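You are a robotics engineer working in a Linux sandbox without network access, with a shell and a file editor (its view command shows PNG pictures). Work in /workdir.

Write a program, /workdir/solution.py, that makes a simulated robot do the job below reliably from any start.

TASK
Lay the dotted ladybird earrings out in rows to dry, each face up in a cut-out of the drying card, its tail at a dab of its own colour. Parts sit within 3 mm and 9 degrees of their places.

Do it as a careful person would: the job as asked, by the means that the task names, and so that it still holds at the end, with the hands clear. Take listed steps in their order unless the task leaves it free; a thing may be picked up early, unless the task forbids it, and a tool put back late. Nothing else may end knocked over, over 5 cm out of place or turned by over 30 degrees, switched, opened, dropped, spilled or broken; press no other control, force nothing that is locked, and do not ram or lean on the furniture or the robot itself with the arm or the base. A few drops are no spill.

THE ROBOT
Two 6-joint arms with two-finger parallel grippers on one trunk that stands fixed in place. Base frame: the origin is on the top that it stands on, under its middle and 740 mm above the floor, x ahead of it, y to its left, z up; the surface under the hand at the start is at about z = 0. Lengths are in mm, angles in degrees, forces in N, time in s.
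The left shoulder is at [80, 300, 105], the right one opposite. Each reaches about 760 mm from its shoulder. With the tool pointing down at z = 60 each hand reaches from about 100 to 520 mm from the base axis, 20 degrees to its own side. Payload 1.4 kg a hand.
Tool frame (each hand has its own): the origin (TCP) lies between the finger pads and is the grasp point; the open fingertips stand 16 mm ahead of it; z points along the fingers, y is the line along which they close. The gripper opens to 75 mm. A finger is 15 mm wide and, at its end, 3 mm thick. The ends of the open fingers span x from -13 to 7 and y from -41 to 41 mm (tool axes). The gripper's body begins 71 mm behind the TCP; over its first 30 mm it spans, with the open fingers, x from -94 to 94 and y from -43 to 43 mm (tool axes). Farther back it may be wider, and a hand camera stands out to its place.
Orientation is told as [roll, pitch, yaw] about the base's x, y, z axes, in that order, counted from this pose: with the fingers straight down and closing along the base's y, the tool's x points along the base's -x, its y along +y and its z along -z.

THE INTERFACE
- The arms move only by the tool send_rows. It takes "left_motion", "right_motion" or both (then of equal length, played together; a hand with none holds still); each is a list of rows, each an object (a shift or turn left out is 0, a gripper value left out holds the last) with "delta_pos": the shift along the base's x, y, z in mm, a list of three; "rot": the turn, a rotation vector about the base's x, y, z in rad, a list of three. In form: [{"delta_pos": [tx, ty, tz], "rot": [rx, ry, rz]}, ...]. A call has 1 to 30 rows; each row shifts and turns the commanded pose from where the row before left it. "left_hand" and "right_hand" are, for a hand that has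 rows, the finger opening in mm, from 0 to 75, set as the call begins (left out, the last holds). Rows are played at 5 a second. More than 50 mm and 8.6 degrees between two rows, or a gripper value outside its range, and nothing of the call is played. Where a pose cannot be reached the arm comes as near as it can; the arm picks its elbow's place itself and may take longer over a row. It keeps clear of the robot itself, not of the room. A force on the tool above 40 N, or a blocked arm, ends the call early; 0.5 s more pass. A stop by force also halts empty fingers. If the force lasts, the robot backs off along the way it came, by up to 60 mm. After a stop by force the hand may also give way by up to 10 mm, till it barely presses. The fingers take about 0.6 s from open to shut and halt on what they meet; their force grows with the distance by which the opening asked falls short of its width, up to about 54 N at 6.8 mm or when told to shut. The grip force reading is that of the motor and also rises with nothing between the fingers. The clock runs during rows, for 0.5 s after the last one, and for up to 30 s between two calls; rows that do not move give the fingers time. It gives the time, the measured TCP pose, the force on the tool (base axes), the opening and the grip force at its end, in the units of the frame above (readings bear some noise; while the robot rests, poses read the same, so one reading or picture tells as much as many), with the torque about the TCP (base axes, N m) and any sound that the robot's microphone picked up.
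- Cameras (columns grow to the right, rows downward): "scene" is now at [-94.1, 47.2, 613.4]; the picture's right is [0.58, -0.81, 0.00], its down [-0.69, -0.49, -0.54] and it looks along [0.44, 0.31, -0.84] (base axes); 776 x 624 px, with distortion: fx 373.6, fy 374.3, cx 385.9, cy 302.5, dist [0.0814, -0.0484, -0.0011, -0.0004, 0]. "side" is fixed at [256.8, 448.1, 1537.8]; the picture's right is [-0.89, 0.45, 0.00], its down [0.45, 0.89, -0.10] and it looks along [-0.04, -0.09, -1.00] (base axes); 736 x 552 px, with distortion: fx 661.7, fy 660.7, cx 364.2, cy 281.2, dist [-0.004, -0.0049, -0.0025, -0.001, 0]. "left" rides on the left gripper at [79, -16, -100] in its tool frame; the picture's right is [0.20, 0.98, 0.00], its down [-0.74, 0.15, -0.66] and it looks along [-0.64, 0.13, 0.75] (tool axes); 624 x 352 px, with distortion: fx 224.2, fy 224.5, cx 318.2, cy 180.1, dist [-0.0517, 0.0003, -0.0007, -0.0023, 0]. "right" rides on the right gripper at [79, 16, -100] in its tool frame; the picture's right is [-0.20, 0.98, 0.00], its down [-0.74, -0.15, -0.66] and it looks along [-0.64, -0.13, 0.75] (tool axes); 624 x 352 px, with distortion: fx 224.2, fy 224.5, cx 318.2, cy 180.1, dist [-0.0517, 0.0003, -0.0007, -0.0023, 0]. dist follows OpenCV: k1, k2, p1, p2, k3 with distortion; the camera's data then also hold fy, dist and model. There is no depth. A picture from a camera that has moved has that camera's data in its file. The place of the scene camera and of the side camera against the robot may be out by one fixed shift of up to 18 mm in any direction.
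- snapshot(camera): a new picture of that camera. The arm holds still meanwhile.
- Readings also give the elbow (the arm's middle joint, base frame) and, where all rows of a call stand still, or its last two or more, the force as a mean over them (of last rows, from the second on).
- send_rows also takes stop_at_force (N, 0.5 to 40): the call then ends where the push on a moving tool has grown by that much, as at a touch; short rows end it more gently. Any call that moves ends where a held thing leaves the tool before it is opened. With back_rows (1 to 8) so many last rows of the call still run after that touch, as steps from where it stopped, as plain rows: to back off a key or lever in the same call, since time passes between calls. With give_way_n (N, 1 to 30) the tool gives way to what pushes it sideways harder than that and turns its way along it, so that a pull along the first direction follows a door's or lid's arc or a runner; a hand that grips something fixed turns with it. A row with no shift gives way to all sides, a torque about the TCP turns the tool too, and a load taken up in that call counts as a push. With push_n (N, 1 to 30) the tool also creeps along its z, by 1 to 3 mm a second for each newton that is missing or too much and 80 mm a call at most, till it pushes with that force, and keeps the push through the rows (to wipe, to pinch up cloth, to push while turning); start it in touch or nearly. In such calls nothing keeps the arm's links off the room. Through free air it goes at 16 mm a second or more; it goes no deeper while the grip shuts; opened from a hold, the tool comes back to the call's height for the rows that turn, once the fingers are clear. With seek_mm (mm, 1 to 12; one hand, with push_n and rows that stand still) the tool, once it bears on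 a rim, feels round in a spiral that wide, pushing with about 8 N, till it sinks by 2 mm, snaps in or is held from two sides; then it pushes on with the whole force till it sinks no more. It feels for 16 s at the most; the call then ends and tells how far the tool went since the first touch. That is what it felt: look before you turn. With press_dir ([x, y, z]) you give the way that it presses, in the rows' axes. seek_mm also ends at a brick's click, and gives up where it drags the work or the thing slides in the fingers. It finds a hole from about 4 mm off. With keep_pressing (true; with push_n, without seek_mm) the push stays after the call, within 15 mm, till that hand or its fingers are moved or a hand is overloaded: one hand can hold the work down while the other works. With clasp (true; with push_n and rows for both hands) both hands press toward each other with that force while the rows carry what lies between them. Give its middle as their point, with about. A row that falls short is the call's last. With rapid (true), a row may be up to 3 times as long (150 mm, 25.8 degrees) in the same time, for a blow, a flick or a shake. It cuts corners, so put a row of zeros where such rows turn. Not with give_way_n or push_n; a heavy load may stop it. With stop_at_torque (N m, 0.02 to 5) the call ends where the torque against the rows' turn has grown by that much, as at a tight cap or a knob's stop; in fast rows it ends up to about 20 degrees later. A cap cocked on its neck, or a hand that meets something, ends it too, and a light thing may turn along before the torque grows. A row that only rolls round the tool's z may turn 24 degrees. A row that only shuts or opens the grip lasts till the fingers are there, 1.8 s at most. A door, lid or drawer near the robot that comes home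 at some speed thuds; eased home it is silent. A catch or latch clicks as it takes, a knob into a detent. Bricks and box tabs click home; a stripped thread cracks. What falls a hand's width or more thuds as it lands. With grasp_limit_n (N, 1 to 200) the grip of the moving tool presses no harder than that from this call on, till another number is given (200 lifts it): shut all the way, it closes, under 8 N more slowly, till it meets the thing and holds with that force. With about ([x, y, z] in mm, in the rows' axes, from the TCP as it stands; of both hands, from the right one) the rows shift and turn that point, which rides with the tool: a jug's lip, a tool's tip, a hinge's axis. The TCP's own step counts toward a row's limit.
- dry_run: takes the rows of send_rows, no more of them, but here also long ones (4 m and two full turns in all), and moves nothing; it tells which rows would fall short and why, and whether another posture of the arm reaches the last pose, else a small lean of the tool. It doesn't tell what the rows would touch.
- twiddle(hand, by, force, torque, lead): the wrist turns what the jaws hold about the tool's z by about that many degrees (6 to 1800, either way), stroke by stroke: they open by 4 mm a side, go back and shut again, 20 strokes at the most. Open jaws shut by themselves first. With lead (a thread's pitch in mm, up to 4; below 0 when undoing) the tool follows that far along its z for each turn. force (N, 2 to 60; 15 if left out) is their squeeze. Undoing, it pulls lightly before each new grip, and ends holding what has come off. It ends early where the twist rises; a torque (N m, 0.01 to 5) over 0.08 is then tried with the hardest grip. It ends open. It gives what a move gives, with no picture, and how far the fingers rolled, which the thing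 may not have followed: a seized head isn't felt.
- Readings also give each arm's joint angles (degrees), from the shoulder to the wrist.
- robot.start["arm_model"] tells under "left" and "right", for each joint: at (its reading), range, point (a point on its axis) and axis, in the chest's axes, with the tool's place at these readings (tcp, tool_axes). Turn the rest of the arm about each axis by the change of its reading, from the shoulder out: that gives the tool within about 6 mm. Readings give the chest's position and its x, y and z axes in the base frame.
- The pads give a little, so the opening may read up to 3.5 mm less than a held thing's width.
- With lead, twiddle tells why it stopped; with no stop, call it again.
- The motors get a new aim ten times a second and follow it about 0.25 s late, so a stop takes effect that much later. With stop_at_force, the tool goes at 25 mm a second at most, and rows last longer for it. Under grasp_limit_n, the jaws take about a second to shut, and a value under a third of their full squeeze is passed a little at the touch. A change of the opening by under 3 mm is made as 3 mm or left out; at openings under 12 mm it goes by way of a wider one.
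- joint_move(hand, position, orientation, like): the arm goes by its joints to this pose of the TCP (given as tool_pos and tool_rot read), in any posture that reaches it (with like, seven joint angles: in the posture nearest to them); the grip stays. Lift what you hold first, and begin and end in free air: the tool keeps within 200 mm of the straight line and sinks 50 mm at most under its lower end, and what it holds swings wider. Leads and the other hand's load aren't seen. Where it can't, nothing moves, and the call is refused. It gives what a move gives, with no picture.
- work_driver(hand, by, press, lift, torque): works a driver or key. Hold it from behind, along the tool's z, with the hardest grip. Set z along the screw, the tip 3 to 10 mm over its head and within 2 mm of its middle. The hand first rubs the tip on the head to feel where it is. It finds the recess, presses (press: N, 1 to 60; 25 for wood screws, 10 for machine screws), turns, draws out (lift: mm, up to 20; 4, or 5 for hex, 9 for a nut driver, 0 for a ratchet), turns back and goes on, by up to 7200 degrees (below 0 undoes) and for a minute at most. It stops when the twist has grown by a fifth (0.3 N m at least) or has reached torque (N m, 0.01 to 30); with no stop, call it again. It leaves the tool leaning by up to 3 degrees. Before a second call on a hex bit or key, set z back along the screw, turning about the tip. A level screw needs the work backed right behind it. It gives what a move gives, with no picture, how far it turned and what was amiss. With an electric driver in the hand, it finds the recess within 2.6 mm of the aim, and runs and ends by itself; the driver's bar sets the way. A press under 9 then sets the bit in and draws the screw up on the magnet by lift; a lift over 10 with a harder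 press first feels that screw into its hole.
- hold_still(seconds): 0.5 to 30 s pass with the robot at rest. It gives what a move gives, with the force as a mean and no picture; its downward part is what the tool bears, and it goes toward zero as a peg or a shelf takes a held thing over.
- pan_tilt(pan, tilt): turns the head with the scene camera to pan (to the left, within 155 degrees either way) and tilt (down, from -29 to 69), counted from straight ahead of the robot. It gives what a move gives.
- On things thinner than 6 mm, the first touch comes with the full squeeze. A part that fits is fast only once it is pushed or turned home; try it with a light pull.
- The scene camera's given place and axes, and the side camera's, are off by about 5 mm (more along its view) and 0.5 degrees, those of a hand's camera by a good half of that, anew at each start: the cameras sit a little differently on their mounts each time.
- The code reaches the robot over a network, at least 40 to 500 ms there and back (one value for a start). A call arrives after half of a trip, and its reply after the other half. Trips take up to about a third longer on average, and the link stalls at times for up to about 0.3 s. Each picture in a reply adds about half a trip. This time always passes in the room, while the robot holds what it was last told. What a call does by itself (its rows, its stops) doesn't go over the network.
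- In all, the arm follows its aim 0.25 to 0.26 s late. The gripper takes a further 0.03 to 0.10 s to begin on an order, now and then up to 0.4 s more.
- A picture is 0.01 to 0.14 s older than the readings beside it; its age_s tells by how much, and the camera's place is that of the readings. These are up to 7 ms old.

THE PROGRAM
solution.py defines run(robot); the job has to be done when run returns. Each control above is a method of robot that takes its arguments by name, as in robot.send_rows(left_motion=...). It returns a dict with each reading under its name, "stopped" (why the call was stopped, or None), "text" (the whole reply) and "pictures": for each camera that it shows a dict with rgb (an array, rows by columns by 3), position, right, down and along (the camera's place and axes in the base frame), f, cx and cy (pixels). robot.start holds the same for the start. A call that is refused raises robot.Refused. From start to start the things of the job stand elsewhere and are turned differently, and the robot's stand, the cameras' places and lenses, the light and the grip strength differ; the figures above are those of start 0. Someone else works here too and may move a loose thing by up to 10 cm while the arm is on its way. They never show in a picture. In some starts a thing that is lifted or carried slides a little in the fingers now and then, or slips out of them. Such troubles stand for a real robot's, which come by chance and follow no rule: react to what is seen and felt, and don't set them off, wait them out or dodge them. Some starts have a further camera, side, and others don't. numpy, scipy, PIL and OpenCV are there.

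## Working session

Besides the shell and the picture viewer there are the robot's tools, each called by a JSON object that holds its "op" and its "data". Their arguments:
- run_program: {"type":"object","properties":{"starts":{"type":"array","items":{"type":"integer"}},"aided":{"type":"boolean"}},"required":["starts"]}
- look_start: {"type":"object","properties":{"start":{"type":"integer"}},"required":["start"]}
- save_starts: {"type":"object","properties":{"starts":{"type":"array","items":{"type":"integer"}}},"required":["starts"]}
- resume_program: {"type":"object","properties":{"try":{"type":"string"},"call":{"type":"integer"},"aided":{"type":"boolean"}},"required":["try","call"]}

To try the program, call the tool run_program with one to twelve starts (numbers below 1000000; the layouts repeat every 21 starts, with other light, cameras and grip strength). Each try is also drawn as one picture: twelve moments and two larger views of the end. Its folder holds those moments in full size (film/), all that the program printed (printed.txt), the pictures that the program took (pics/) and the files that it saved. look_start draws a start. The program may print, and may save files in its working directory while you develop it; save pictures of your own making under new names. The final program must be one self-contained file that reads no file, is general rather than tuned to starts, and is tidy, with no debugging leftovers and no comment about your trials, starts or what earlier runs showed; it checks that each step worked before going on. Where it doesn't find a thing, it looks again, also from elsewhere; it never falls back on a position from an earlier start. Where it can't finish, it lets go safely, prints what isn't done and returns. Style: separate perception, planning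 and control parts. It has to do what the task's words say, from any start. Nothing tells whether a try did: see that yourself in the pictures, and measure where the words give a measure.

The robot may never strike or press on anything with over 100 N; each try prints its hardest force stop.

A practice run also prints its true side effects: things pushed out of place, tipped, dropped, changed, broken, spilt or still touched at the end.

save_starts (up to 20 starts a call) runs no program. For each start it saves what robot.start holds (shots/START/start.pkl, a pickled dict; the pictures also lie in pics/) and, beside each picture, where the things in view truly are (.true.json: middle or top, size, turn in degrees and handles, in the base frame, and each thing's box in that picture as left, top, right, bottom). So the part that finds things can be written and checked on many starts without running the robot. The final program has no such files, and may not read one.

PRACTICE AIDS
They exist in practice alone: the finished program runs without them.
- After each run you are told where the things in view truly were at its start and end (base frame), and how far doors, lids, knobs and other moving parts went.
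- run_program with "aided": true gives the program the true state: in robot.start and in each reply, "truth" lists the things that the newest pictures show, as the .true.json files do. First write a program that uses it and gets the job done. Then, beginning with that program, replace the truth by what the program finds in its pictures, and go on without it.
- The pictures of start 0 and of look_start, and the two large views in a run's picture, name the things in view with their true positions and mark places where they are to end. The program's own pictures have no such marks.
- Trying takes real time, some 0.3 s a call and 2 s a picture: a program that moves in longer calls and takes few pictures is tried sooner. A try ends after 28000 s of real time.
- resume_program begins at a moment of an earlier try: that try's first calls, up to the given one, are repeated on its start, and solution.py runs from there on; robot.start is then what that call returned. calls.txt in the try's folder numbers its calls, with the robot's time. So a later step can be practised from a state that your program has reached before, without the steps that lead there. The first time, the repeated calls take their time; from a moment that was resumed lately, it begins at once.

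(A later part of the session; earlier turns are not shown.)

View /workdir/dev/a.png

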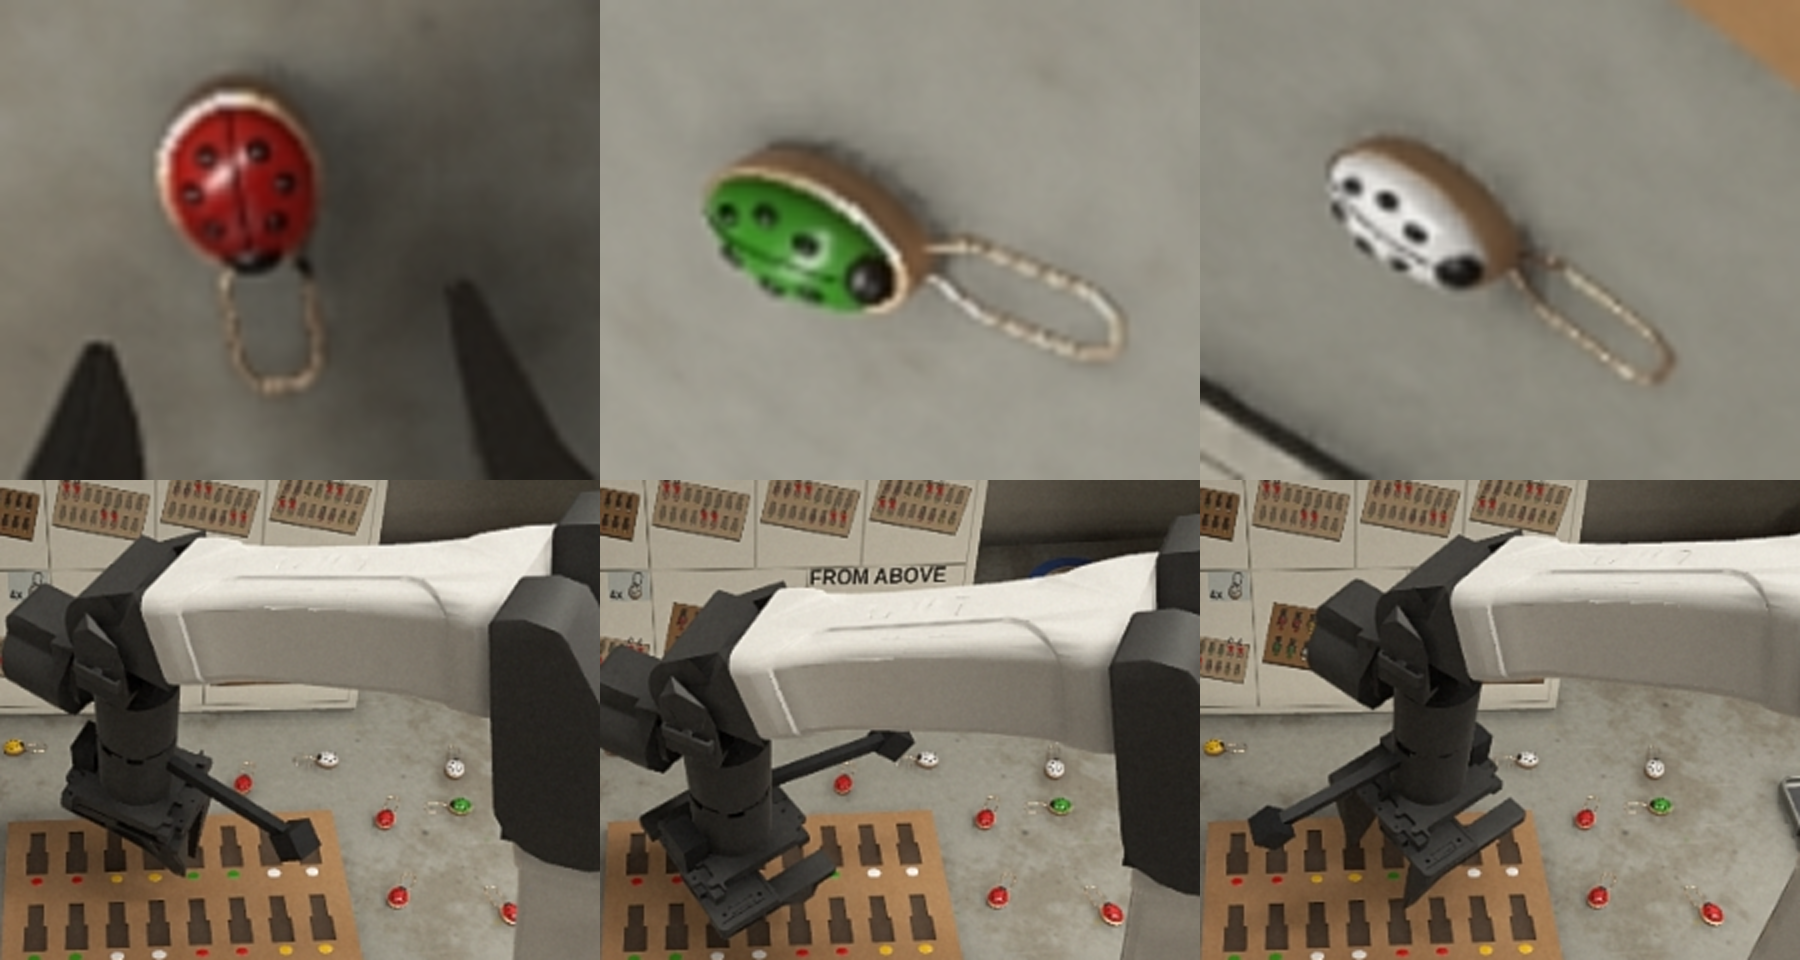

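```bash
cd /workdir; cat > dev/lib0.py <<'E'
import numpy as np, cv2, pickle
from scipy.spatial.transform import Rotation as Rot
R0=np.diag([-1.,1,-1])
def rpy(r): return Rot.from_euler('xyz',r,degrees=True).as_matrix()@R0
def K(p): return np.array([[p['f'],0,p['cx']],[0,p.get('fy',p['f']),p['cy']],[0,0,1.]])
def Rc(p):
    M=np.array([p['right'],p['down'],p['along']],float).T
    u,s,v=np.linalg.svd(M);return u@v
def proj(p,X,R=None,t=None):
    if R is None:R=Rc(p);t=np.array(p['position'])
    c=(np.asarray(X,float).reshape(-1,3)-t)@R
    x=c[:,0]/c[:,2];y=c[:,1]/c[:,2];k1,k2,p1,p2,k3=p['dist'];r2=x*x+y*y
    d=1+k1*r2+k2*r2*r2
    return np.stack([(x*d+2*p1*x*y+p2*(r2+2*x*x))*p['f']+p['cx'],(y*d+p1*(r2+2*y*y)+2*p2*x*y)*p['fy']+p['cy']],1)
def rays(p,uv,R=None):
    if R is None:R=Rc(p)
    n=cv2.undistortPointsIter(np.asarray(uv,float).reshape(-1,1,2),K(p),np.array(p['dist'],float),None,None,(3,30,1e-9)).reshape(-1,2)
    return np.c_[n,np.ones(len(n))]@R.T
def onplane(p,uv,z,R=None,t=None):
    if R is None:R=Rc(p);t=np.array(p['position'])
    d=rays(p,uv,R);return t+d*((z-t[2])/d[:,2])[:,None]
def rect(p,x0,x1,y0,y1,z,k,R=None,t=None):
    xs=np.arange(x1,x0,-1/k);ys=np.arange(y1,y0,-1/k)
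    X,Y=np.meshgrid(xs,ys,indexing='ij')
    uv=proj(p,np.stack([X,Y,X*0+z],-1),R,t).reshape(X.shape+(2,)).astype('f')
    return cv2.remap(p['rgb'],uv[...,0],uv[...,1],cv2.INTER_CUBIC)
E
cat > dev/e1.py <<'E'
from lib0 import *
L=pickle.load(open('/workdir/runs/004_start15/log.pkl','rb'))
P=[l[2]['pictures']['right'] for l in L if l[0]=='snap' and l[1]=='right']
d=pickle.load(open('/workdir/shots/15/start.pkl','rb'))
ims=[rect(p,160,360,-220,120,10,2.5) for p in [d['pictures']['scene'],P[2],P[4],P[7]]]
for im in ims:
    cv2.rectangle(im,(int((120-107)*2.5),int((360-346)*2.5)),(int((120+203)*2.5),int((360-176)*2.5)),(0,255,255),1)
cv2.imwrite('a.png',np.vstack([np.hstack(ims[:2]),np.hstack(ims[2:])])[:,:,::-1])
E
cd dev; python3 e1.py
```

```text
(no output)
```

View /workdir/dev/a.png

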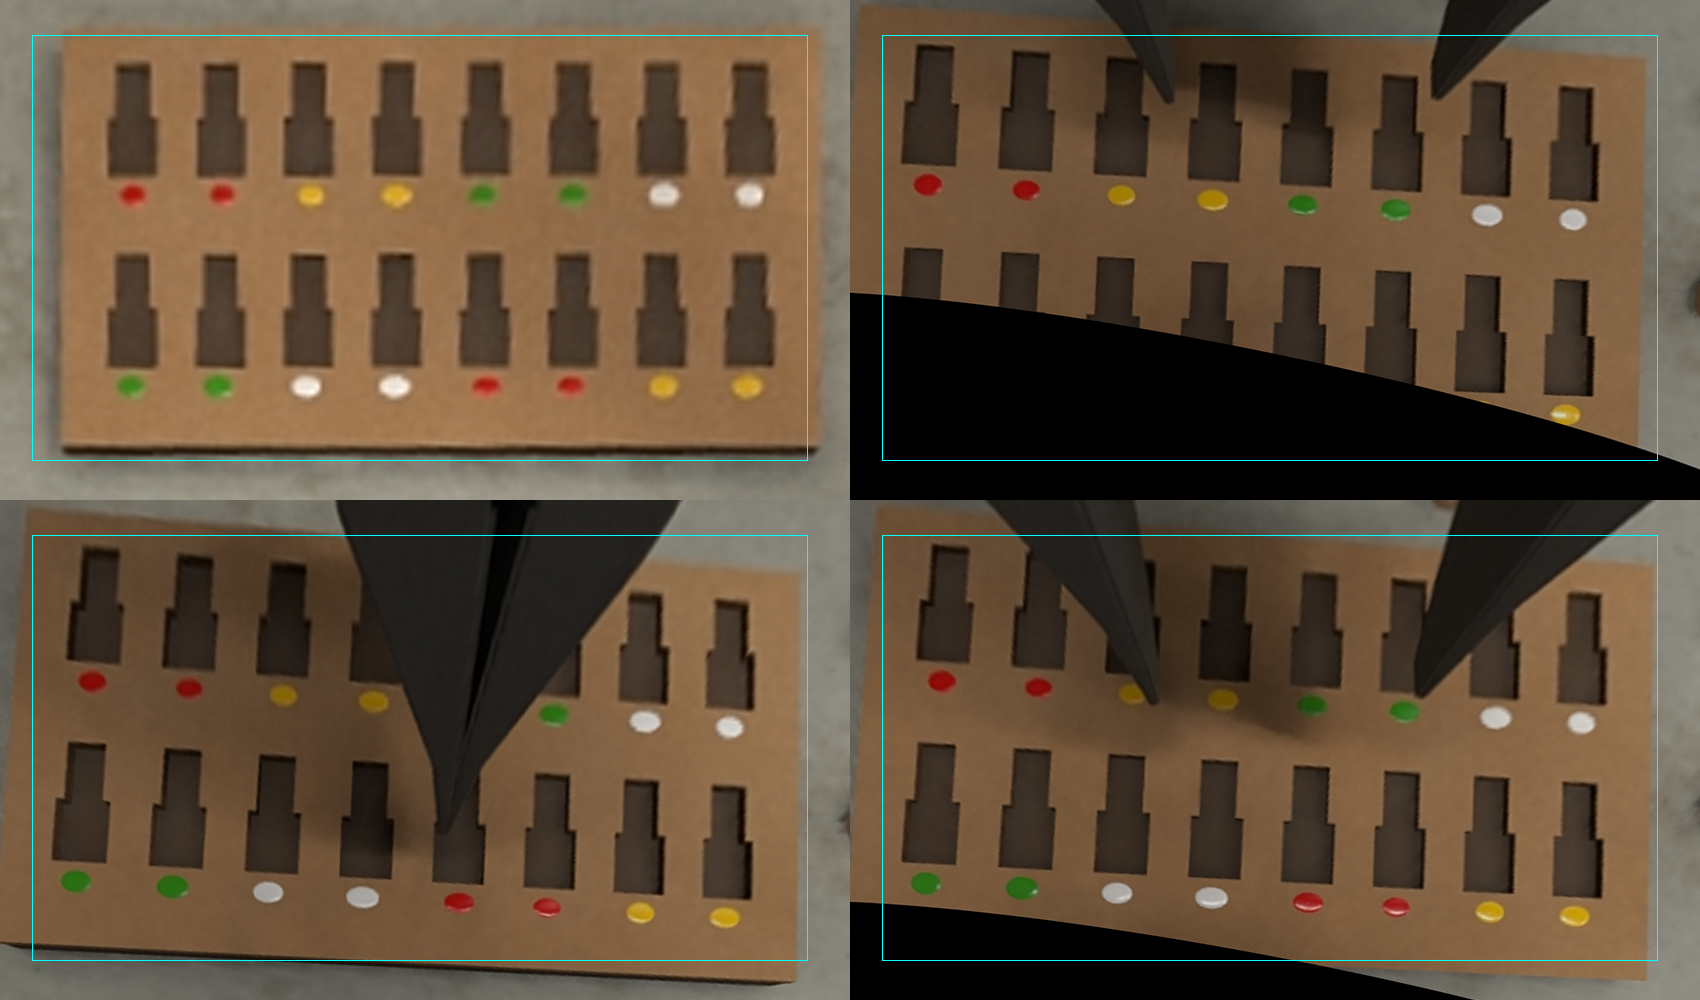

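```bash
cd /workdir; cat > dev/e2.py <<'E'
from lib0 import *
from scipy.optimize import least_squares
from scipy.ndimage import map_coordinates
L=pickle.load(open('/workdir/runs/004_start15/log.pkl','rb'))
P=[];S=[]
for l in L:
    if l[0]=='move':last=l[4]
    if l[0]=='snap' and l[1]=='right':P.append(l[2]['pictures']['right']);S.append(last)
g0=np.array([36,24.5,-53,23.6,46.3,10.2,7.2,0.])
def model(g):
    pitch,t1,t2,ls,lh,w1,w2,y0=g
    pts=[];nr=[]
    for t in(t1,t2):
        for i in range(8):
            y=(3.5-i)*pitch+y0
            for s in(-1,1):
                for f in(.2,.4,.6,.8):
                    pts+=[(t+ls*f,y+s*w1),(t+ls+(lh-ls)*f,y+s*w2)];nr+=[(0,s)]*2
                pts+=[(t+ls,y+s*(w1+w2)/2)];nr+=[(1,0)]
            for f in(-.6,-.2,.2,.6):
                pts+=[(t,y+f*w1),(t+lh,y+f*w2)];nr+=[(-1,0),(1,0)]
    n=len(pts)
    for s in(-1,1):
        for y in np.linspace(-148,148,50):pts+=[(85*s,y)];nr+=[(-s,0)]
        for x in np.linspace(-80,80,30):pts+=[(x,155*s)];nr+=[(0,-s)]
    pts=np.c_[pts,np.zeros(len(pts))];nr=np.c_[nr,np.zeros(len(nr))]
    return pts,nr,np.arange(len(pts))>=n
def meas(p,R,t,g,w):
    pts,nr,outer=model(g)
    a=proj(p,pts,R,t);tan=proj(p,pts+np.cross(nr,[0,0,1.])*.5,R,t)-a
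    n=np.c_[tan[:,1],-tan[:,0]];n/=np.linalg.norm(n,axis=1)[:,None]
    n*=np.sign(((proj(p,pts+nr*.5,R,t)-a)*n).sum(1))[:,None]
    f=p['rgb'].astype('f');F=cv2.GaussianBlur(f[...,0]-f[...,2],(0,0),.7)
    s=np.arange(-w,w+.01,.25)
    q=a[:,None]+s[None,:,None]*n[:,None]
    v=map_coordinates(F,[q[...,1],q[...,0]],order=3,cval=np.nan,prefilter=True)
    gr=v[:,4:]-v[:,:-4];gr=np.nan_to_num(gr);k=gr.argmax(1);m=gr.max(1)
    ok=(m>6)&(k>0)&(k<gr.shape[1]-1)&(((pts-t)@R)[:,2]>20)&np.isfinite(v).all(1)
    k=np.clip(k,1,gr.shape[1]-2);i=np.arange(len(k))
    y0,y1,y2=gr[i,k-1],gr[i,k],gr[i,k+1]
    d=s[k+2]+.25*.5*(y0-y2)/np.minimum(y0-2*y1+y2,-1e-6)
    return np.where(ok)[0],(a+d[:,None]*n)[ok],n[ok]
def pose(x,R,t): return Rot.from_rotvec(x[:3]).as_matrix()@R,t+x[3:6]
c=np.array([261,-48,10.])
poses=[]
for p in P[:9]:
    R=Rc(p);t=np.array(p['position'])-c
    # coarse: yaw+shift search
    best=None
    f=p['rgb'].astype('f');F=cv2.GaussianBlur(f[...,0]-f[...,2],(0,0),1.5)
    pts,nr,_=model(g0)
    for yaw in np.radians(np.arange(-6,6.1,1)):
      for dx in range(-14,15,2):
        for dy in range(-14,15,2):
            Q=Rot.from_rotvec([0,0,yaw]).as_matrix();R2=Q@R;t2=t+[dx,dy,0]
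            a=proj(p,pts[::3]+nr[::3]*3,R2,t2);b=proj(p,pts[::3]-nr[::3]*3,R2,t2)
            sc=np.nansum(map_coordinates(F,a.T[::-1],order=0,cval=np.nan)-map_coordinates(F,b.T[::-1],order=0,cval=np.nan))
            if best is None or sc>best[0]:best=(sc,R2,t2)
    R,t=best[1:]
    for w in(8,6,4,3,3):
        i,q,n=meas(p,R,t,g0,w);pts=model(g0)[0][i]
        r=least_squares(lambda x:((proj(p,pts,*pose(x,R,t))-q)*n).sum(1),np.zeros(6),loss='cauchy',f_scale=w/6)
        R,t=pose(r.x,R,t)
    poses.append((R,t));print(len(i),np.median(abs(r.fun)))
g=g0
for it in range(3):
    M=[meas(p,*ps,g,2.5) for p,ps in zip(P,poses)]
    def res(x):
        pts=model(x[:8])[0]
        return np.concatenate([((proj(p,pts[i],*pose(x[8+6*k:],*ps))-q)*n).sum(1) for k,(p,ps,(i,q,n)) in enumerate(zip(P,poses,M))])
    r=least_squares(res,np.r_[g,np.zeros(54)],loss='cauchy',f_scale=.3)
    g=r.x[:8];poses=[pose(r.x[8+6*k:],*ps) for k,ps in enumerate(poses)]
    print(g.round(2),np.median(abs(r.fun)))
for p,(R,t),s in zip(P,poses,S):
    E=R@Rc(p).T
    tcp=np.array(s['right_tool_pos']);tt=t+c+E@(tcp-p['position'])
    print(s['right_tool_pos'],s['right_tool_rot'],'rot err',np.degrees(Rot.from_matrix(E).as_rotvec()).round(2),'cam err',(t+c-p['position']).round(1),'tcp err',(tt-tcp).round(1),s['right_joint angles'])
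pickle.dump((g,poses),open('e2.pkl','wb'))
E
cd dev; time python3 e2.py
```

```text
312 0.1706099889339836
315 0.16215502374146656
432 0.17381367892787872
458 0.18172280434397814
473 0.14109839342957253
396 0.15770352956429295
355 0.16841846354406403
475 0.16252257755500124
375 0.15559229542983546
[ 3.599e+01  2.492e+01 -5.299e+01  2.392e+01  4.608e+01  1.007e+01
  7.060e+00 -1.000e-02] 0.07569415301470972
[ 3.599e+01  2.493e+01 -5.299e+01  2.393e+01  4.608e+01  1.007e+01
  7.060e+00 -1.000e-02] 0.07441457231291443
[ 3.599e+01  2.493e+01 -5.299e+01  2.393e+01  4.608e+01  1.007e+01
  7.060e+00 -1.000e-02] 0.07423964983203955
[325.8, -102.0, 121.8] [0.7, 0.6, 1.4] rot err [-1.76 -1.16  2.37] cam err [-2.4 -1.2 -4.1] tcp err [ 0.2 -1.  -2. ] [32.3, 21.5, 0.0, 79.8, 78.9, 89.1, 31.0]
[331.7, -51.1, 121.2] [1.3, -0.6, 0.8] rot err [-1.63 -1.51  2.32] cam err [-2.3 -0.7 -5.6] tcp err [ 0.8 -0.2 -3. ] [38.1, 28.6, 0.0, 69.5, 80.7, 89.3, 37.2]
[295.7, -56.4, 67.2] [-1.8, 3.2, 0.3] rot err [-1.97 -1.12  2.39] cam err [-2.7 -1.8 -5.6] tcp err [ 0.1 -2.3 -3.5] [40.8, 26.2, 0.0, 86.1, 71.3, 89.3, 40.4]
[275.2, -55.2, 42.0] [-1.2, 2.4, 0.4] rot err [-1.78 -1.36  2.37] cam err [-2.2 -1.7 -6. ] tcp err [ 1.  -1.8 -3.6] [43.1, 23.2, 0.0, 96.0, 63.3, 89.3, 42.7]
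[218.8, -54.3, 44.2] [-0.8, 1.4, 1.3] rot err [-1.64 -1.66  2.49] cam err [-1.9 -2.8 -6.3] tcp err [ 1.8 -2.3 -3.5] [50.3, 14.5, 0.0, 107.2, 60.0, 89.5, 49.0]
[258.3, -51.1, 70.0] [0.4, -1.1, 56.8] rot err [-1.3  -1.85  1.88] cam err [ 2.1 -1.5 -2.2] tcp err [ 3.3 -1.9 -1.8] [51.9, 19.7, 0.0, 93.8, 65.5, 89.5, -5.0]
[258.4, -50.9, 66.0] [1.4, 0.3, 116.9] rot err [-1.27 -1.71  2.07] cam err [4.7 1.2 1.1] tcp err [ 5.1 -1.9 -1.2] [58.0, 17.1, 0.0, 98.3, 65.9, 89.5, -58.9]
[257.4, -48.1, 66.5] [-0.4, 1.1, 1.4] rot err [-1.68 -1.62  2.66] cam err [-3.9 -1.1 -6.2] tcp err [-0.3 -0.4 -3.5] [46.1, 19.2, 0.0, 95.7, 66.2, 89.5, 44.7]
[256.7, -49.2, 67.8] [-1.1, 0.3, -57.2] rot err [-1.78 -1.52  2.95] cam err [-6.5  2.7 -7.1] tcp err [ 0.1  1.1 -4. ] [43.9, 10.0, 0.0, 107.0, 64.2, 89.5, 101.0]
real	0m5.517s
user	0m6.816s
sys	0m0.123s
```

```bash
cd /workdir; cat > dev/exp_head.py <<'E'
import numpy as np, pickle, time
from scipy.spatial.transform import Rotation as Rot
R0=np.diag([-1.,1,-1])
def rpy(r): return Rot.from_euler('xyz',r,degrees=True).as_matrix()@R0
LOG=[]
class X:
    def __init__(s,robot):
        s.r=robot;st=robot.start
        s.cmd={h:[np.array(st[h+'_tool_pos']),rpy(st[h+'_tool_rot'])] for h in('left','right')}
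    def goto(s,h,p,r,op=None,tag='',hold=0,step=30,**kw):
        cmd=s.cmd
        p=np.array(p,float);R=rpy(r) if np.ndim(r)==1 else r
        dp=p-cmd[h][0];dr=Rot.from_matrix(R@cmd[h][1].T).as_rotvec()
        n=int(max(1,np.ceil(np.linalg.norm(dp)/step),np.ceil(np.degrees(np.linalg.norm(dr))/8)))
        rows=[{'delta_pos':list(dp/n),'rot':list(dr/n)}]*n+[{'delta_pos':[0,0,0]}]*hold
        a={h+'_motion':rows}
        if op is not None:a[h+'_hand']=op
        o=s.r.send_rows(**a,**kw)
        cmd[h]=[p,R]
        print(tag,h,p.round(1),np.round(r,1) if np.ndim(r)==1 else '','->',o[h+'_tool_pos'],o[h+'_tool_rot'],o[h+'_ft_force'],o[h+'_opening'],o[h+'_finger_force'],o['stopped'],'t',o['t'])
        LOG.append(('move',h,p,R,o,tag))
        return o
    def hold(s,h,t,tag=''):
        o=s.r.hold_still(seconds=t)
        print(tag,'hold',o[h+'_tool_pos'],o[h+'_tool_rot'],o[h+'_ft_force'],'t',o['t'])
        LOG.append(('hold',h,s.cmd[h][0],s.cmd[h][1],o,tag));return o
    def snap(s,c):
        o=s.r.snapshot(camera=c);LOG.append(('snap',c,o));return o
    def save(s): pickle.dump(LOG,open('log.pkl','wb'))
E
cat dev/exp_head.py - > solution.py <<'E'
def run(robot):
    x=X(robot);h='right'
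    for p,r in(([330,-100,80],[0,0,0]),([260,-250,70],[0,0,-30]),([260,-250,35],[0,0,-37]),([240,-60,60],[0,0,0]),([240,-60,40],[0,0,0])):
        x.goto(h,p,r,tag='A')
        for t in(.5,.5,.5,2):x.hold(h,t,'A')
    p=np.array([240,-60,45.]);r=np.zeros(3)
    x.goto(h,p,r,op=20)
    for ax in range(4):
        for k,d in enumerate([1]*7+[-1]*14+[1]*7):
            if ax<3:p[ax]+=d*1.5
            else:r[2]+=d*.8
            x.goto(h,p,r,tag='B%d'%ax,hold=1)
            if k%2==0:x.snap(h)
    x.save()
E
```

```text
(no output)
```

{"op": "run_program", "data": {"starts": [15]}}

```text
start 15: the program ran to its end; ended at 168 s after 194 calls; force stops 0; side effects: none; picture: runs/005_start15/film.png
truly, at the start (base frame, mm): drying card middle [261.0, -48.0, 6.0], turned -90.0 degrees; red ladybird earring middle [395.0, -128.0, 5.0], turned -111.0 degrees; red ladybird earring middle [258.0, -254.0, 5.0], turned -127.0 degrees; yellow ladybird earring middle [340.0, 256.0, 5.0], turned -130.0 degrees; yellow ladybird earring middle [169.0, 320.0, 5.0], turned -61.0 degrees; green ladybird earring middle [293.0, 331.0, 5.0], turned 150.0 degrees; white ladybird earring middle [412.0, -201.0, 5.0], turned -8.0 degrees; white ladybird earring middle [445.0, 325.0, 5.0], turned 137.0 degrees; green ladybird earring middle [347.0, -317.0, 5.0], turned -6.0 degrees; green ladybird earring middle [141.0, 76.0, 5.0], turned -156.0 degrees; white ladybird earring middle [402.0, -337.0, 5.0], turned -106.0 degrees; white ladybird earring middle [385.0, 207.0, 5.0], turned -89.0 degrees; red ladybird earring middle [238.0, -339.0, 5.0], turned -70.0 degrees; red ladybird earring middle [345.0, -260.0, 5.0], turned -121.0 degrees; yellow ladybird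 earring middle [445.0, 93.0, 5.0], turned -174.0 degrees; yellow ladybird earring middle [172.0, 182.0, 5.0], turned -43.0 degrees
truly, at the end (base frame, mm): drying card middle [261.0, -48.0, 6.0], turned -90.0 degrees; red ladybird earring middle [395.0, -128.0, 5.0], turned -111.0 degrees; red ladybird earring middle [258.0, -254.0, 5.0], turned -127.0 degrees; yellow ladybird earring middle [340.0, 256.0, 5.0], turned -130.0 degrees; yellow ladybird earring middle [169.0, 320.0, 5.0], turned -61.0 degrees; green ladybird earring middle [293.0, 331.0, 5.0], turned 150.0 degrees; white ladybird earring middle [412.0, -201.0, 5.0], turned -8.0 degrees; white ladybird earring middle [445.0, 325.0, 5.0], turned 137.0 degrees; green ladybird earring middle [347.0, -317.0, 5.0], turned -6.0 degrees; green ladybird earring middle [141.0, 76.0, 5.0], turned -156.0 degrees; white ladybird earring middle [402.0, -337.0, 5.0], turned -106.0 degrees; white ladybird earring middle [385.0, 207.0, 5.0], turned -89.0 degrees; red ladybird earring middle [238.0, -339.0, 5.0], turned -70.0 degrees; red ladybird earring middle [345.0, -260.0, 5.0], turned -121.0 degrees; yellow ladybird earring middle [445.0, 93.0, 5.0], turned -174.0 degrees; yellow ladybird earring middle [172.0, 182.0, 5.0], turned -43.0 degrees
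, -61.4, 46.3] [0.6, -0.1, 4.6] [-2.7, -3.7, -0.6] 20.0 0.0 None t 144.8
B3 right [240. -60.  45.] [0. 0. 4.] -> [240.3, -61.0, 46.3] [0.6, -0.1, 4.3] [-1.0, -2.4, 1.1] 20.0 0.0 None t 145.8
B3 right [240. -60.  45.] [0.  0.  3.2] -> [240.4, -60.6, 46.4] [0.6, -0.1, 3.7] [0.7, -0.3, 0.2] 20.0 0.0 None t 147.0
B3 right [240. -60.  45.] [0.  0.  2.4] -> [240.3, -60.2, 46.4] [0.6, -0.1, 3.0] [0.1, 0.2, 0.0] 20.0 0.1 None t 148.1
B3 right [240. -60.  45.] [0.  0.  1.6] -> [240.0, -59.4, 46.1] [0.6, -0.1, 2.2] [0.2, -0.5, 0.4] 20.0 0.0 None t 149.3
B3 right [240. -60.  45.] [0.  0.  0.8] -> [240.2, -59.1, 46.1] [0.6, -0.1, 1.5] [1.2, 0.6, -0.6] 20.0 0.1 None t 150.3
B3 right [240. -60.  45.] [0. 0. 0.] -> [240.7, -58.7, 46.1] [0.6, -0.1, 0.5] [0.7, 0.9, 0.3] 20.0 0.1 None t 151.6
B3 right [240. -60.  45.] [ 0.   0.  -0.8] -> [240.7, -58.4, 46.1] [0.6, -0.1, 0.0] [1.7, 2.3, 0.9] 20.0 0.1 None t 152.6
B3 right [240. -60.  45.] [ 0.   0.  -1.6] -> [240.6, -58.0, 46.2] [0.6, -0.1, -0.9] [2.0, 1.8, 0.6] 20.0 0.1 None t 153.8
B3 right [240. -60.  45.] [ 0.   0.  -2.4] -> [241.0, -57.7, 46.2] [0.6, -0.1, -1.8] [2.7, 3.9, 1.6] 20.0 0.1 None t 154.9
B3 right [240. -60.  45.] [ 0.   0.  -3.2] -> [240.5, -58.0, 45.8] [0.5, 0.0, -2.2] [2.2, 3.7, -0.3] 20.0 0.1 None t 156.1
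B3 right [240. -60.  45.] [ 0.  0. -4.] -> [240.7, -57.6, 45.8] [0.5, 0.0, -3.1] [2.6, 3.7, 1.0] 20.0 0.0 None t 157.1
B3 right [240. -60.  45.] [ 0.   0.  -4.8] -> [240.9, -57.0, 45.8] [0.5, 0.0, -3.8] [2.8, 4.5, 1.1] 20.0 0.0 None t 158.3
B3 right [240. -60.  45.] [ 0.   0.  -5.6] -> [240.9, -56.5, 45.7] [0.5, 0.1, -4.6] [2.5, 4.5, 0.1] 20.0 0.0 None t 159.4
B3 right [240. -60.  45.] [ 0.   0.  -4.8] -> [240.8, -56.6, 45.7] [0.4, 0.1, -4.6] [4.1, 3.7, 1.3] 20.0 0.0 None t 160.6
B3 right [240. -60.  45.] [ 0.  0. -4.] -> [240.7, -56.9, 45.4] [0.4, 0.1, -4.4] [2.9, 3.9, 1.2] 20.0 0.0 None t 161.7
B3 right [240. -60.  45.] [ 0.   0.  -3.2] -> [240.4, -57.4, 45.4] [0.4, 0.1, -3.8] [-0.5, 0.2, -0.1] 20.0 0.0 None t 162.9
B3 right [240. -60.  45.] [ 0.   0.  -2.4] -> [240.0, -57.8, 45.5] [0.4, 0.1, -3.1] [0.5, 0.0, -0.5] 20.0 0.1 None t 164.0
B3 right [240. -60.  45.] [ 0.   0.  -1.6] -> [240.0, -58.7, 45.2] [0.4, 0.1, -2.1] [-0.3, -0.4, -0.3] 20.0 0.0 None t 165.2
B3 right [240. -60.  45.] [ 0.   0.  -0.8] -> [239.7, -58.9, 45.2] [0.4, 0.1, -1.5] [-0.4, -1.4, -1.8] 20.0 0.0 None t 166.3
B3 right [240. -60.  45.] [ 0.  0. -0.] -> [239.6, -59.6, 45.4] [0.4, 0.1, -0.6] [-1.4, -0.8, -0.6] 20.0 0.0 None t 167.5
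```

```bash
cd /workdir; grep '^A' runs/005_start15/printed.txt | cut -c1-110; cat >> dev/lib0.py <<'E'
class Kin:
    def __init__(s,start,h):
        m=start['arm_model'][h];ix=[0,1,3,4,5,6]
        s.at=np.radians(np.array(m['at'])[ix]);s.rng=np.radians(np.array(m['range'])[ix])
        c=np.array([0,0,105.])
        s.pt=np.array(m['point'])[ix]+c;s.ax=np.array(m['axis'])[ix];s.ax/=np.linalg.norm(s.ax,axis=1)[:,None]
        s.tcp=np.array(m['tcp'])+c;u,_,v=np.linalg.svd(np.array(m['tool_axes']).T);s.R=u@v
    def fk(s,q,jac=False):
        R=np.eye(3);t=np.zeros(3);A=[];P=[]
        for a,p,d in zip(s.ax,s.pt,q-s.at):
            A.append(R@a);P.append(R@p+t)
            Q=Rot.from_rotvec(a*d).as_matrix();t=t+R@(p-Q@p);R=R@Q
        p=R@s.tcp+t
        if jac:
            A=np.array(A);return p,R@s.R,np.vstack([np.cross(A,p-np.array(P)).T,A.T]),A,np.array(P)
        return p,R@s.R
    def ik(s,p,R,q):
        q=q.copy()
        for i in range(30):
            a,B,J=s.fk(q,True)[:3];e=np.r_[p-a,Rot.from_matrix(R@B.T).as_rotvec()]
            d=np.linalg.solve(J,e);q+=d*min(1,.3/max(abs(d).max(),1e-9))
            if abs(d).max()<1e-7:break
        return q
def qread(o,h): return np.radians(np.array(o[h+'_joint angles'])[[0,1,3,4,5,6]])
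E
cat > dev/e3.py <<'E'
from lib0 import *
import matplotlib; matplotlib.use('Agg'); import matplotlib.pyplot as plt
st=pickle.load(open('/workdir/shots/15/start.pkl','rb'));k=Kin(st,'right')
L=pickle.load(open('/workdir/runs/005_start15/log.pkl','rb'))
C=[];Q=[];E=[]
for l in L:
    if l[0] in('move','hold'):
        o=l[4];q=qread(o,'right');C.append(k.ik(l[2],l[3],q));Q.append(k.ik(np.array(o['right_tool_pos']),rpy(o['right_tool_rot']),q));E.append(k.fk(q)[0]-o['right_tool_pos'])
C=np.degrees(C);Q=np.degrees(Q);print(np.mean(E,0),np.std(E,0))
f,a=plt.subplots(6,2,figsize=(16,11))
for j in range(6):
    a[j,0].plot((C-Q)[:,j],'.-');a[j,0].grid();a[j,1].plot(C[25:,j],'.-');a[j,1].plot(Q[25:,j],'.-');a[j,1].grid()
plt.tight_layout();plt.savefig('a.png',dpi=90)
E
cd dev; python3 e3.py
```

```text
A right [ 330. -100.   80.] [0 0 0] -> [329.6, -101.7, 86.4] [1.3, -0.2, 1.2] [0.0, 0.6, 3.7] 75.0 0.1 None t 
A hold [329.9, -100.6, 85.0] [0.9, -0.3, 0.0] [-0.5, -1.2, 2.0] t 3.4
A hold [329.8, -100.5, 84.9] [0.9, -0.3, 0.0] [-0.4, -0.7, 2.3] t 4.5
A hold [329.7, -100.5, 84.8] [0.9, -0.3, 0.0] [-0.2, -1.4, 2.9] t 5.8
A hold [329.6, -100.5, 84.6] [0.9, -0.3, 0.0] [0.3, -1.1, 2.2] t 8.4
A right [ 260. -250.   70.] [  0   0 -30] -> [260.4, -248.0, 71.2] [-0.1, 0.8, -29.7] [3.2, 1.4, 1.6] 75.0 0.1
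A hold [260.6, -248.6, 70.7] [0.0, 0.7, -29.9] [4.6, 2.1, 2.2] t 11.4
A hold [260.5, -248.7, 70.7] [0.0, 0.7, -29.9] [5.5, 2.2, 2.6] t 12.5
A hold [260.4, -248.7, 70.6] [0.0, 0.7, -29.9] [5.5, 2.9, 2.0] t 13.7
A hold [260.3, -248.8, 70.5] [-0.1, 0.7, -29.9] [4.4, 1.4, 1.4] t 16.3
A right [ 260. -250.   35.] [  0   0 -37] -> [256.4, -249.1, 41.7] [-0.2, 0.7, -34.9] [-0.9, 1.3, 3.8] 75.0 0.
A hold [262.2, -248.5, 40.5] [0.7, -0.2, -36.2] [0.8, 1.5, 3.2] t 18.4
A hold [262.1, -248.5, 40.4] [0.6, -0.2, -36.2] [0.7, 1.3, 2.3] t 19.6
A hold [262.1, -248.6, 40.3] [0.6, -0.2, -36.2] [0.3, 1.1, 3.2] t 20.8
A hold [261.9, -248.7, 40.1] [0.6, -0.2, -36.3] [0.6, 0.6, 2.0] t 23.4
A right [240. -60.  60.] [0 0 0] -> [236.7, -63.7, 59.5] [1.2, -0.2, -0.9] [-4.1, -5.3, -1.8] 75.0 0.0 None t 
A hold [235.2, -64.7, 59.7] [0.7, 0.2, -0.7] [-3.8, -6.2, -2.7] t 26.6
A hold [235.3, -64.5, 59.8] [0.7, 0.2, -0.7] [-4.4, -6.8, -2.4] t 27.8
A hold [235.3, -64.4, 59.8] [0.7, 0.2, -0.7] [-4.3, -4.5, -1.8] t 28.9
A hold [235.3, -64.2, 60.0] [0.7, 0.1, -0.7] [-3.9, -5.1, -2.0] t 31.6
A right [240. -60.  40.] [0 0 0] -> [236.5, -63.0, 49.4] [0.5, 0.3, -0.5] [0.7, 0.0, 2.0] 75.0 0.1 None t 32.4
A hold [238.3, -61.2, 47.8] [1.0, -0.1, -0.5] [-0.1, -0.1, 3.1] t 33.5
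A hold [238.3, -61.3, 47.7] [0.9, -0.1, -0.4] [-0.4, -0.1, 2.4] t 34.6
A hold [238.2, -61.3, 47.6] [0.9, -0.1, -0.4] [-0.2, 0.8, 2.6] t 35.8
A hold [238.0, -61.5, 47.4] [0.9, 0.0, -0.4] [-0.2, 0.3, 2.2] t 38.4Traceback (most recent call last):
  File "/workdir/dev/e3.py", line 2, in <module>
    import matplotlib; matplotlib.use('Agg'); import matplotlib.pyplot as plt
    ^^^^^^^^^^^^^^^^^
ModuleNotFoundError: No module named 'matplotlib'
```

View /workdir/dev/a.png

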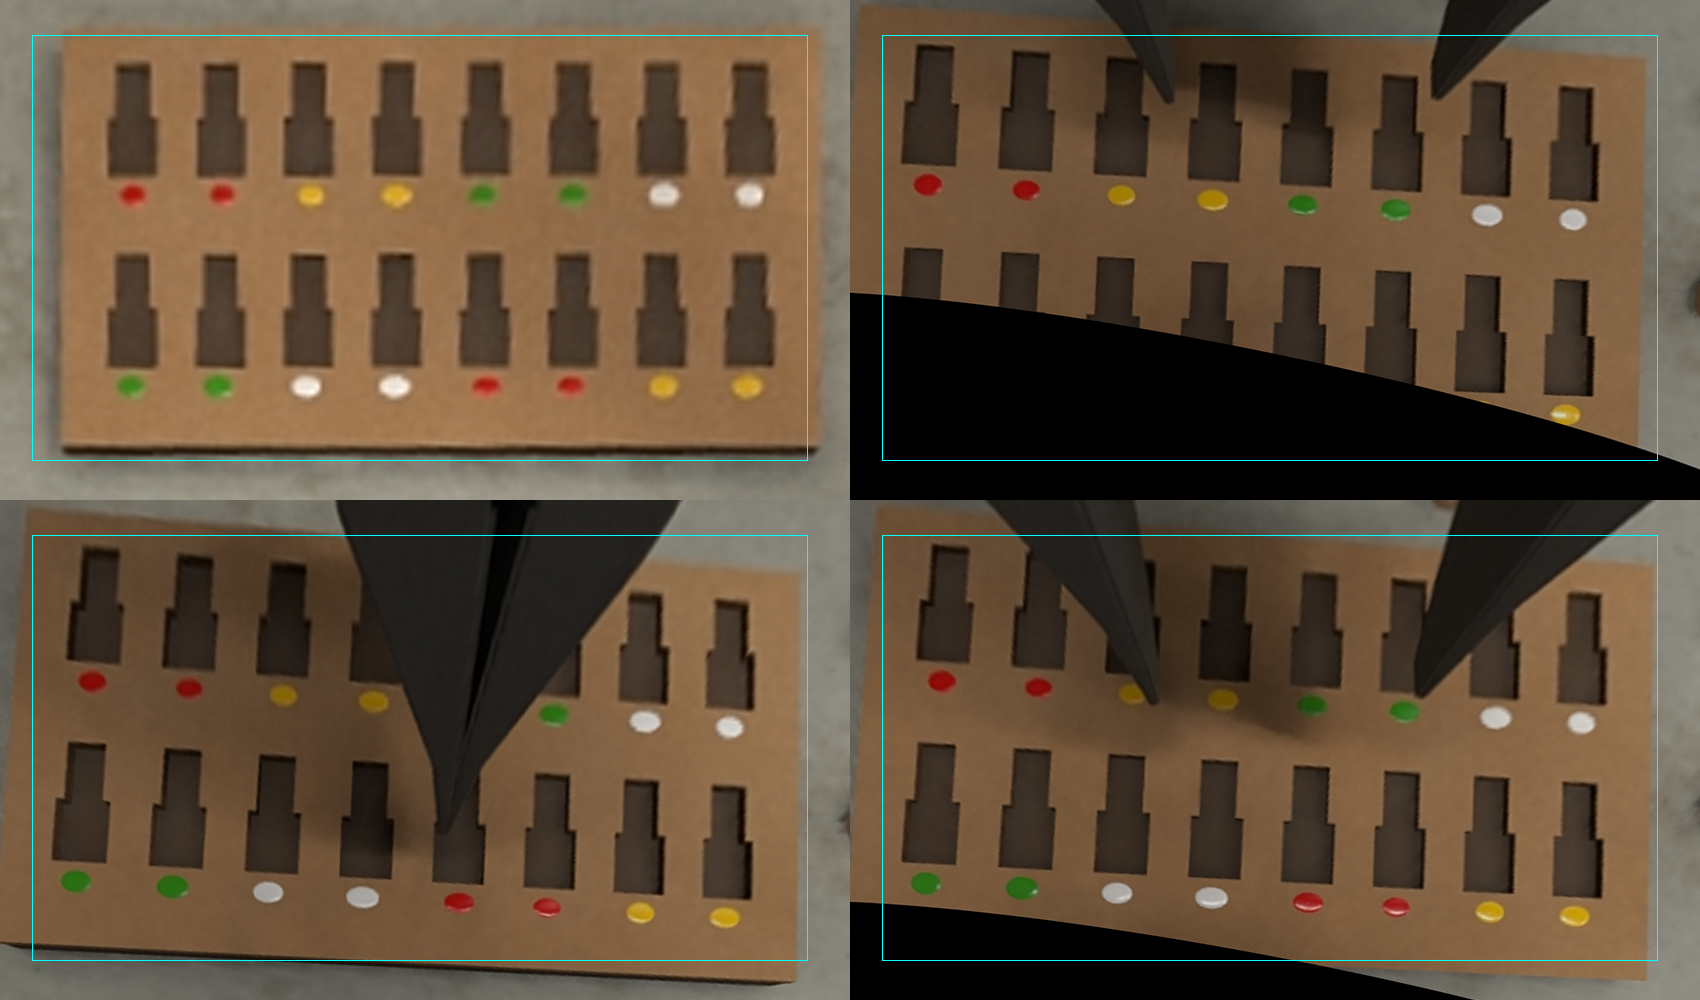

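```bash
cd /workdir; cat >> dev/lib0.py <<'E'
def plot(series,w=700,h=150,title=''):
    im=np.full((h,w,3),255,np.uint8);cols=[(200,0,0),(0,0,220),(0,150,0),(0,140,200),(150,0,150),(90,90,90)]
    series=[(np.arange(len(s)),np.asarray(s)) if not isinstance(s,tuple) else s for s in series]
    lo=min(np.nanmin(s[1]) for s in series);hi=max(np.nanmax(s[1]) for s in series)+1e-9
    x0=min(np.min(s[0]) for s in series);x1=max(np.max(s[0]) for s in series)+1e-9
    Y=lambda v:(h-8-(v-lo)/(hi-lo)*(h-16));Xf=lambda v:50+(v-x0)/(x1-x0)*(w-60)
    if lo<0<hi:cv2.line(im,(50,int(Y(0))),(w,int(Y(0))),(200,200,200))
    for s,c in zip(series,cols):
        P=np.c_[Xf(s[0]),Y(s[1])];P=P[np.isfinite(P).all(1)].astype(np.int32)
        cv2.polylines(im,[P],False,c,1,cv2.LINE_AA)
        for p in P:cv2.circle(im,tuple(map(int,p)),1,c,-1)
    cv2.putText(im,'%.2f'%hi,(0,12),0,.4,0);cv2.putText(im,'%.2f'%lo,(0,h-4),0,.4,0);cv2.putText(im,title,(0,h//2),0,.4,0);im[-1]=0
    return im
E
cat > dev/e3.py <<'E'
from lib0 import *
st=pickle.load(open('/workdir/shots/15/start.pkl','rb'));k=Kin(st,'right')
L=pickle.load(open('/workdir/runs/005_start15/log.pkl','rb'))
C=[];Q=[];E=[]
for l in L:
    if l[0] in('move','hold'):
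        o=l[4];q=qread(o,'right');C.append(k.ik(l[2],l[3],q));Q.append(k.ik(np.array(o['right_tool_pos']),rpy(o['right_tool_rot']),q));E.append(k.fk(q)[0]-o['right_tool_pos'])
C=np.degrees(C);Q=np.degrees(Q);print(np.mean(E,0),np.std(E,0))
cv2.imwrite('a.png',np.vstack([np.hstack([plot([(C-Q)[:,j]],title='j%d'%(j+1)),plot([C[25:,j],Q[25:,j]])]) for j in range(6)]))
E
cd dev; python3 e3.py
```

```text
[-0.02171032 -0.05513134  0.01353465] [0.20531624 0.21433604 0.20433604]
```

View /workdir/dev/a.png

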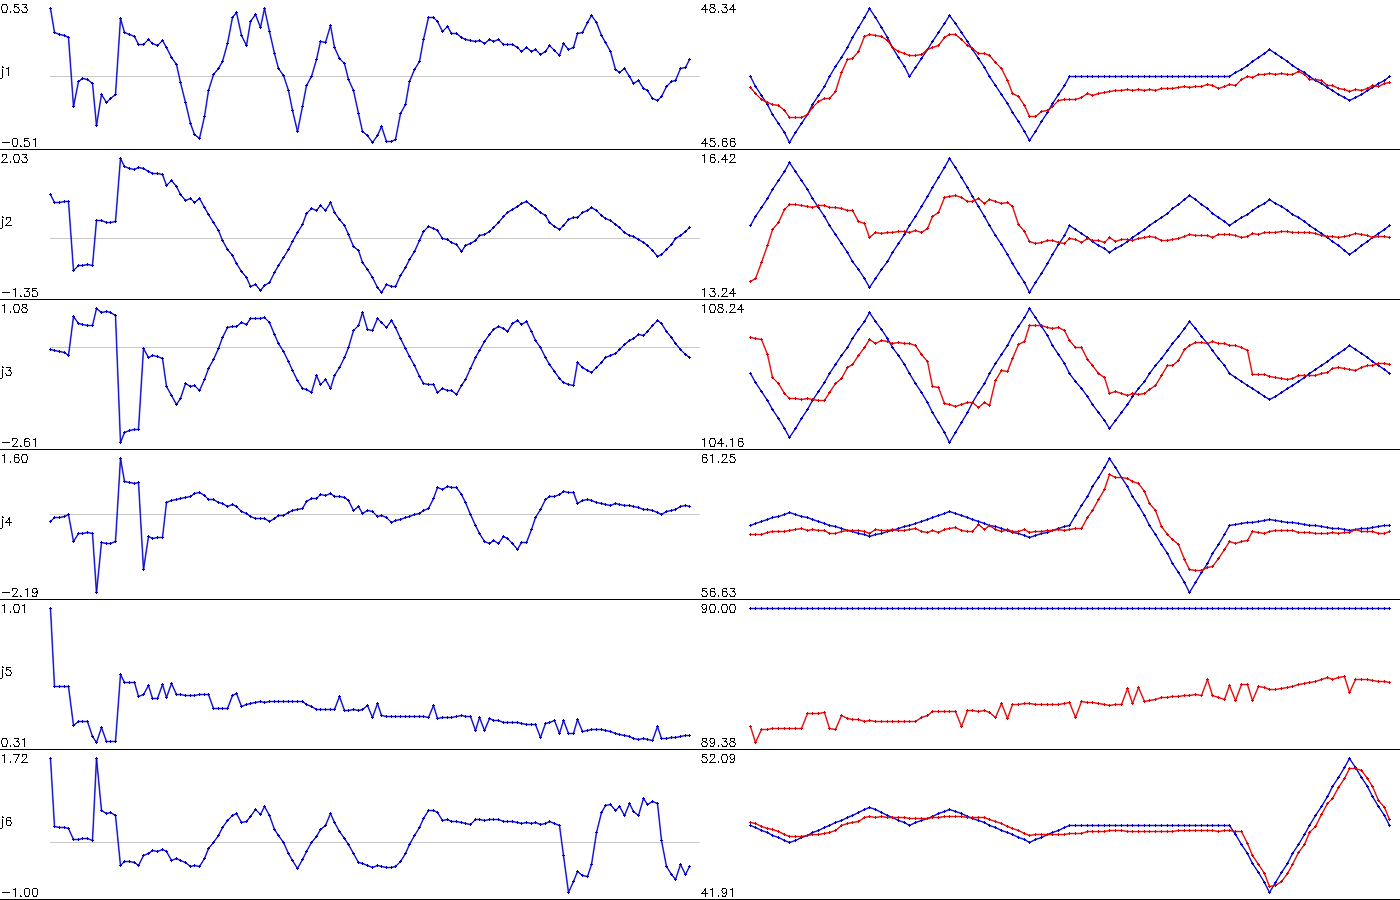

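```bash
cd /workdir/dev; cat > e4.py <<'E'
from lib0 import *
ims=[]
for s in(0,6,14,18,17,19):
    d=pickle.load(open(f'/workdir/shots/{s}/start.pkl','rb'))
    p=d['pictures']['side'];k=.6
    im=rect(p,-200,800,-600,950,0,k)
    for x in range(-200,801,100):
        for y in range(-600,951,100):cv2.circle(im,(int((950-y)*k),int((800-x)*k)),3 if x==0 or y==0 else 1,(0,255,255),-1)
    cv2.putText(im,str(s),(10,40),0,1.2,(255,255,0),2);ims.append(im)
cv2.imwrite('a.png',np.vstack([np.hstack(ims[i:i+2]) for i in(0,2,4)])[:,:,::-1])
E
python3 e4.py
```

```text
(no output)
```

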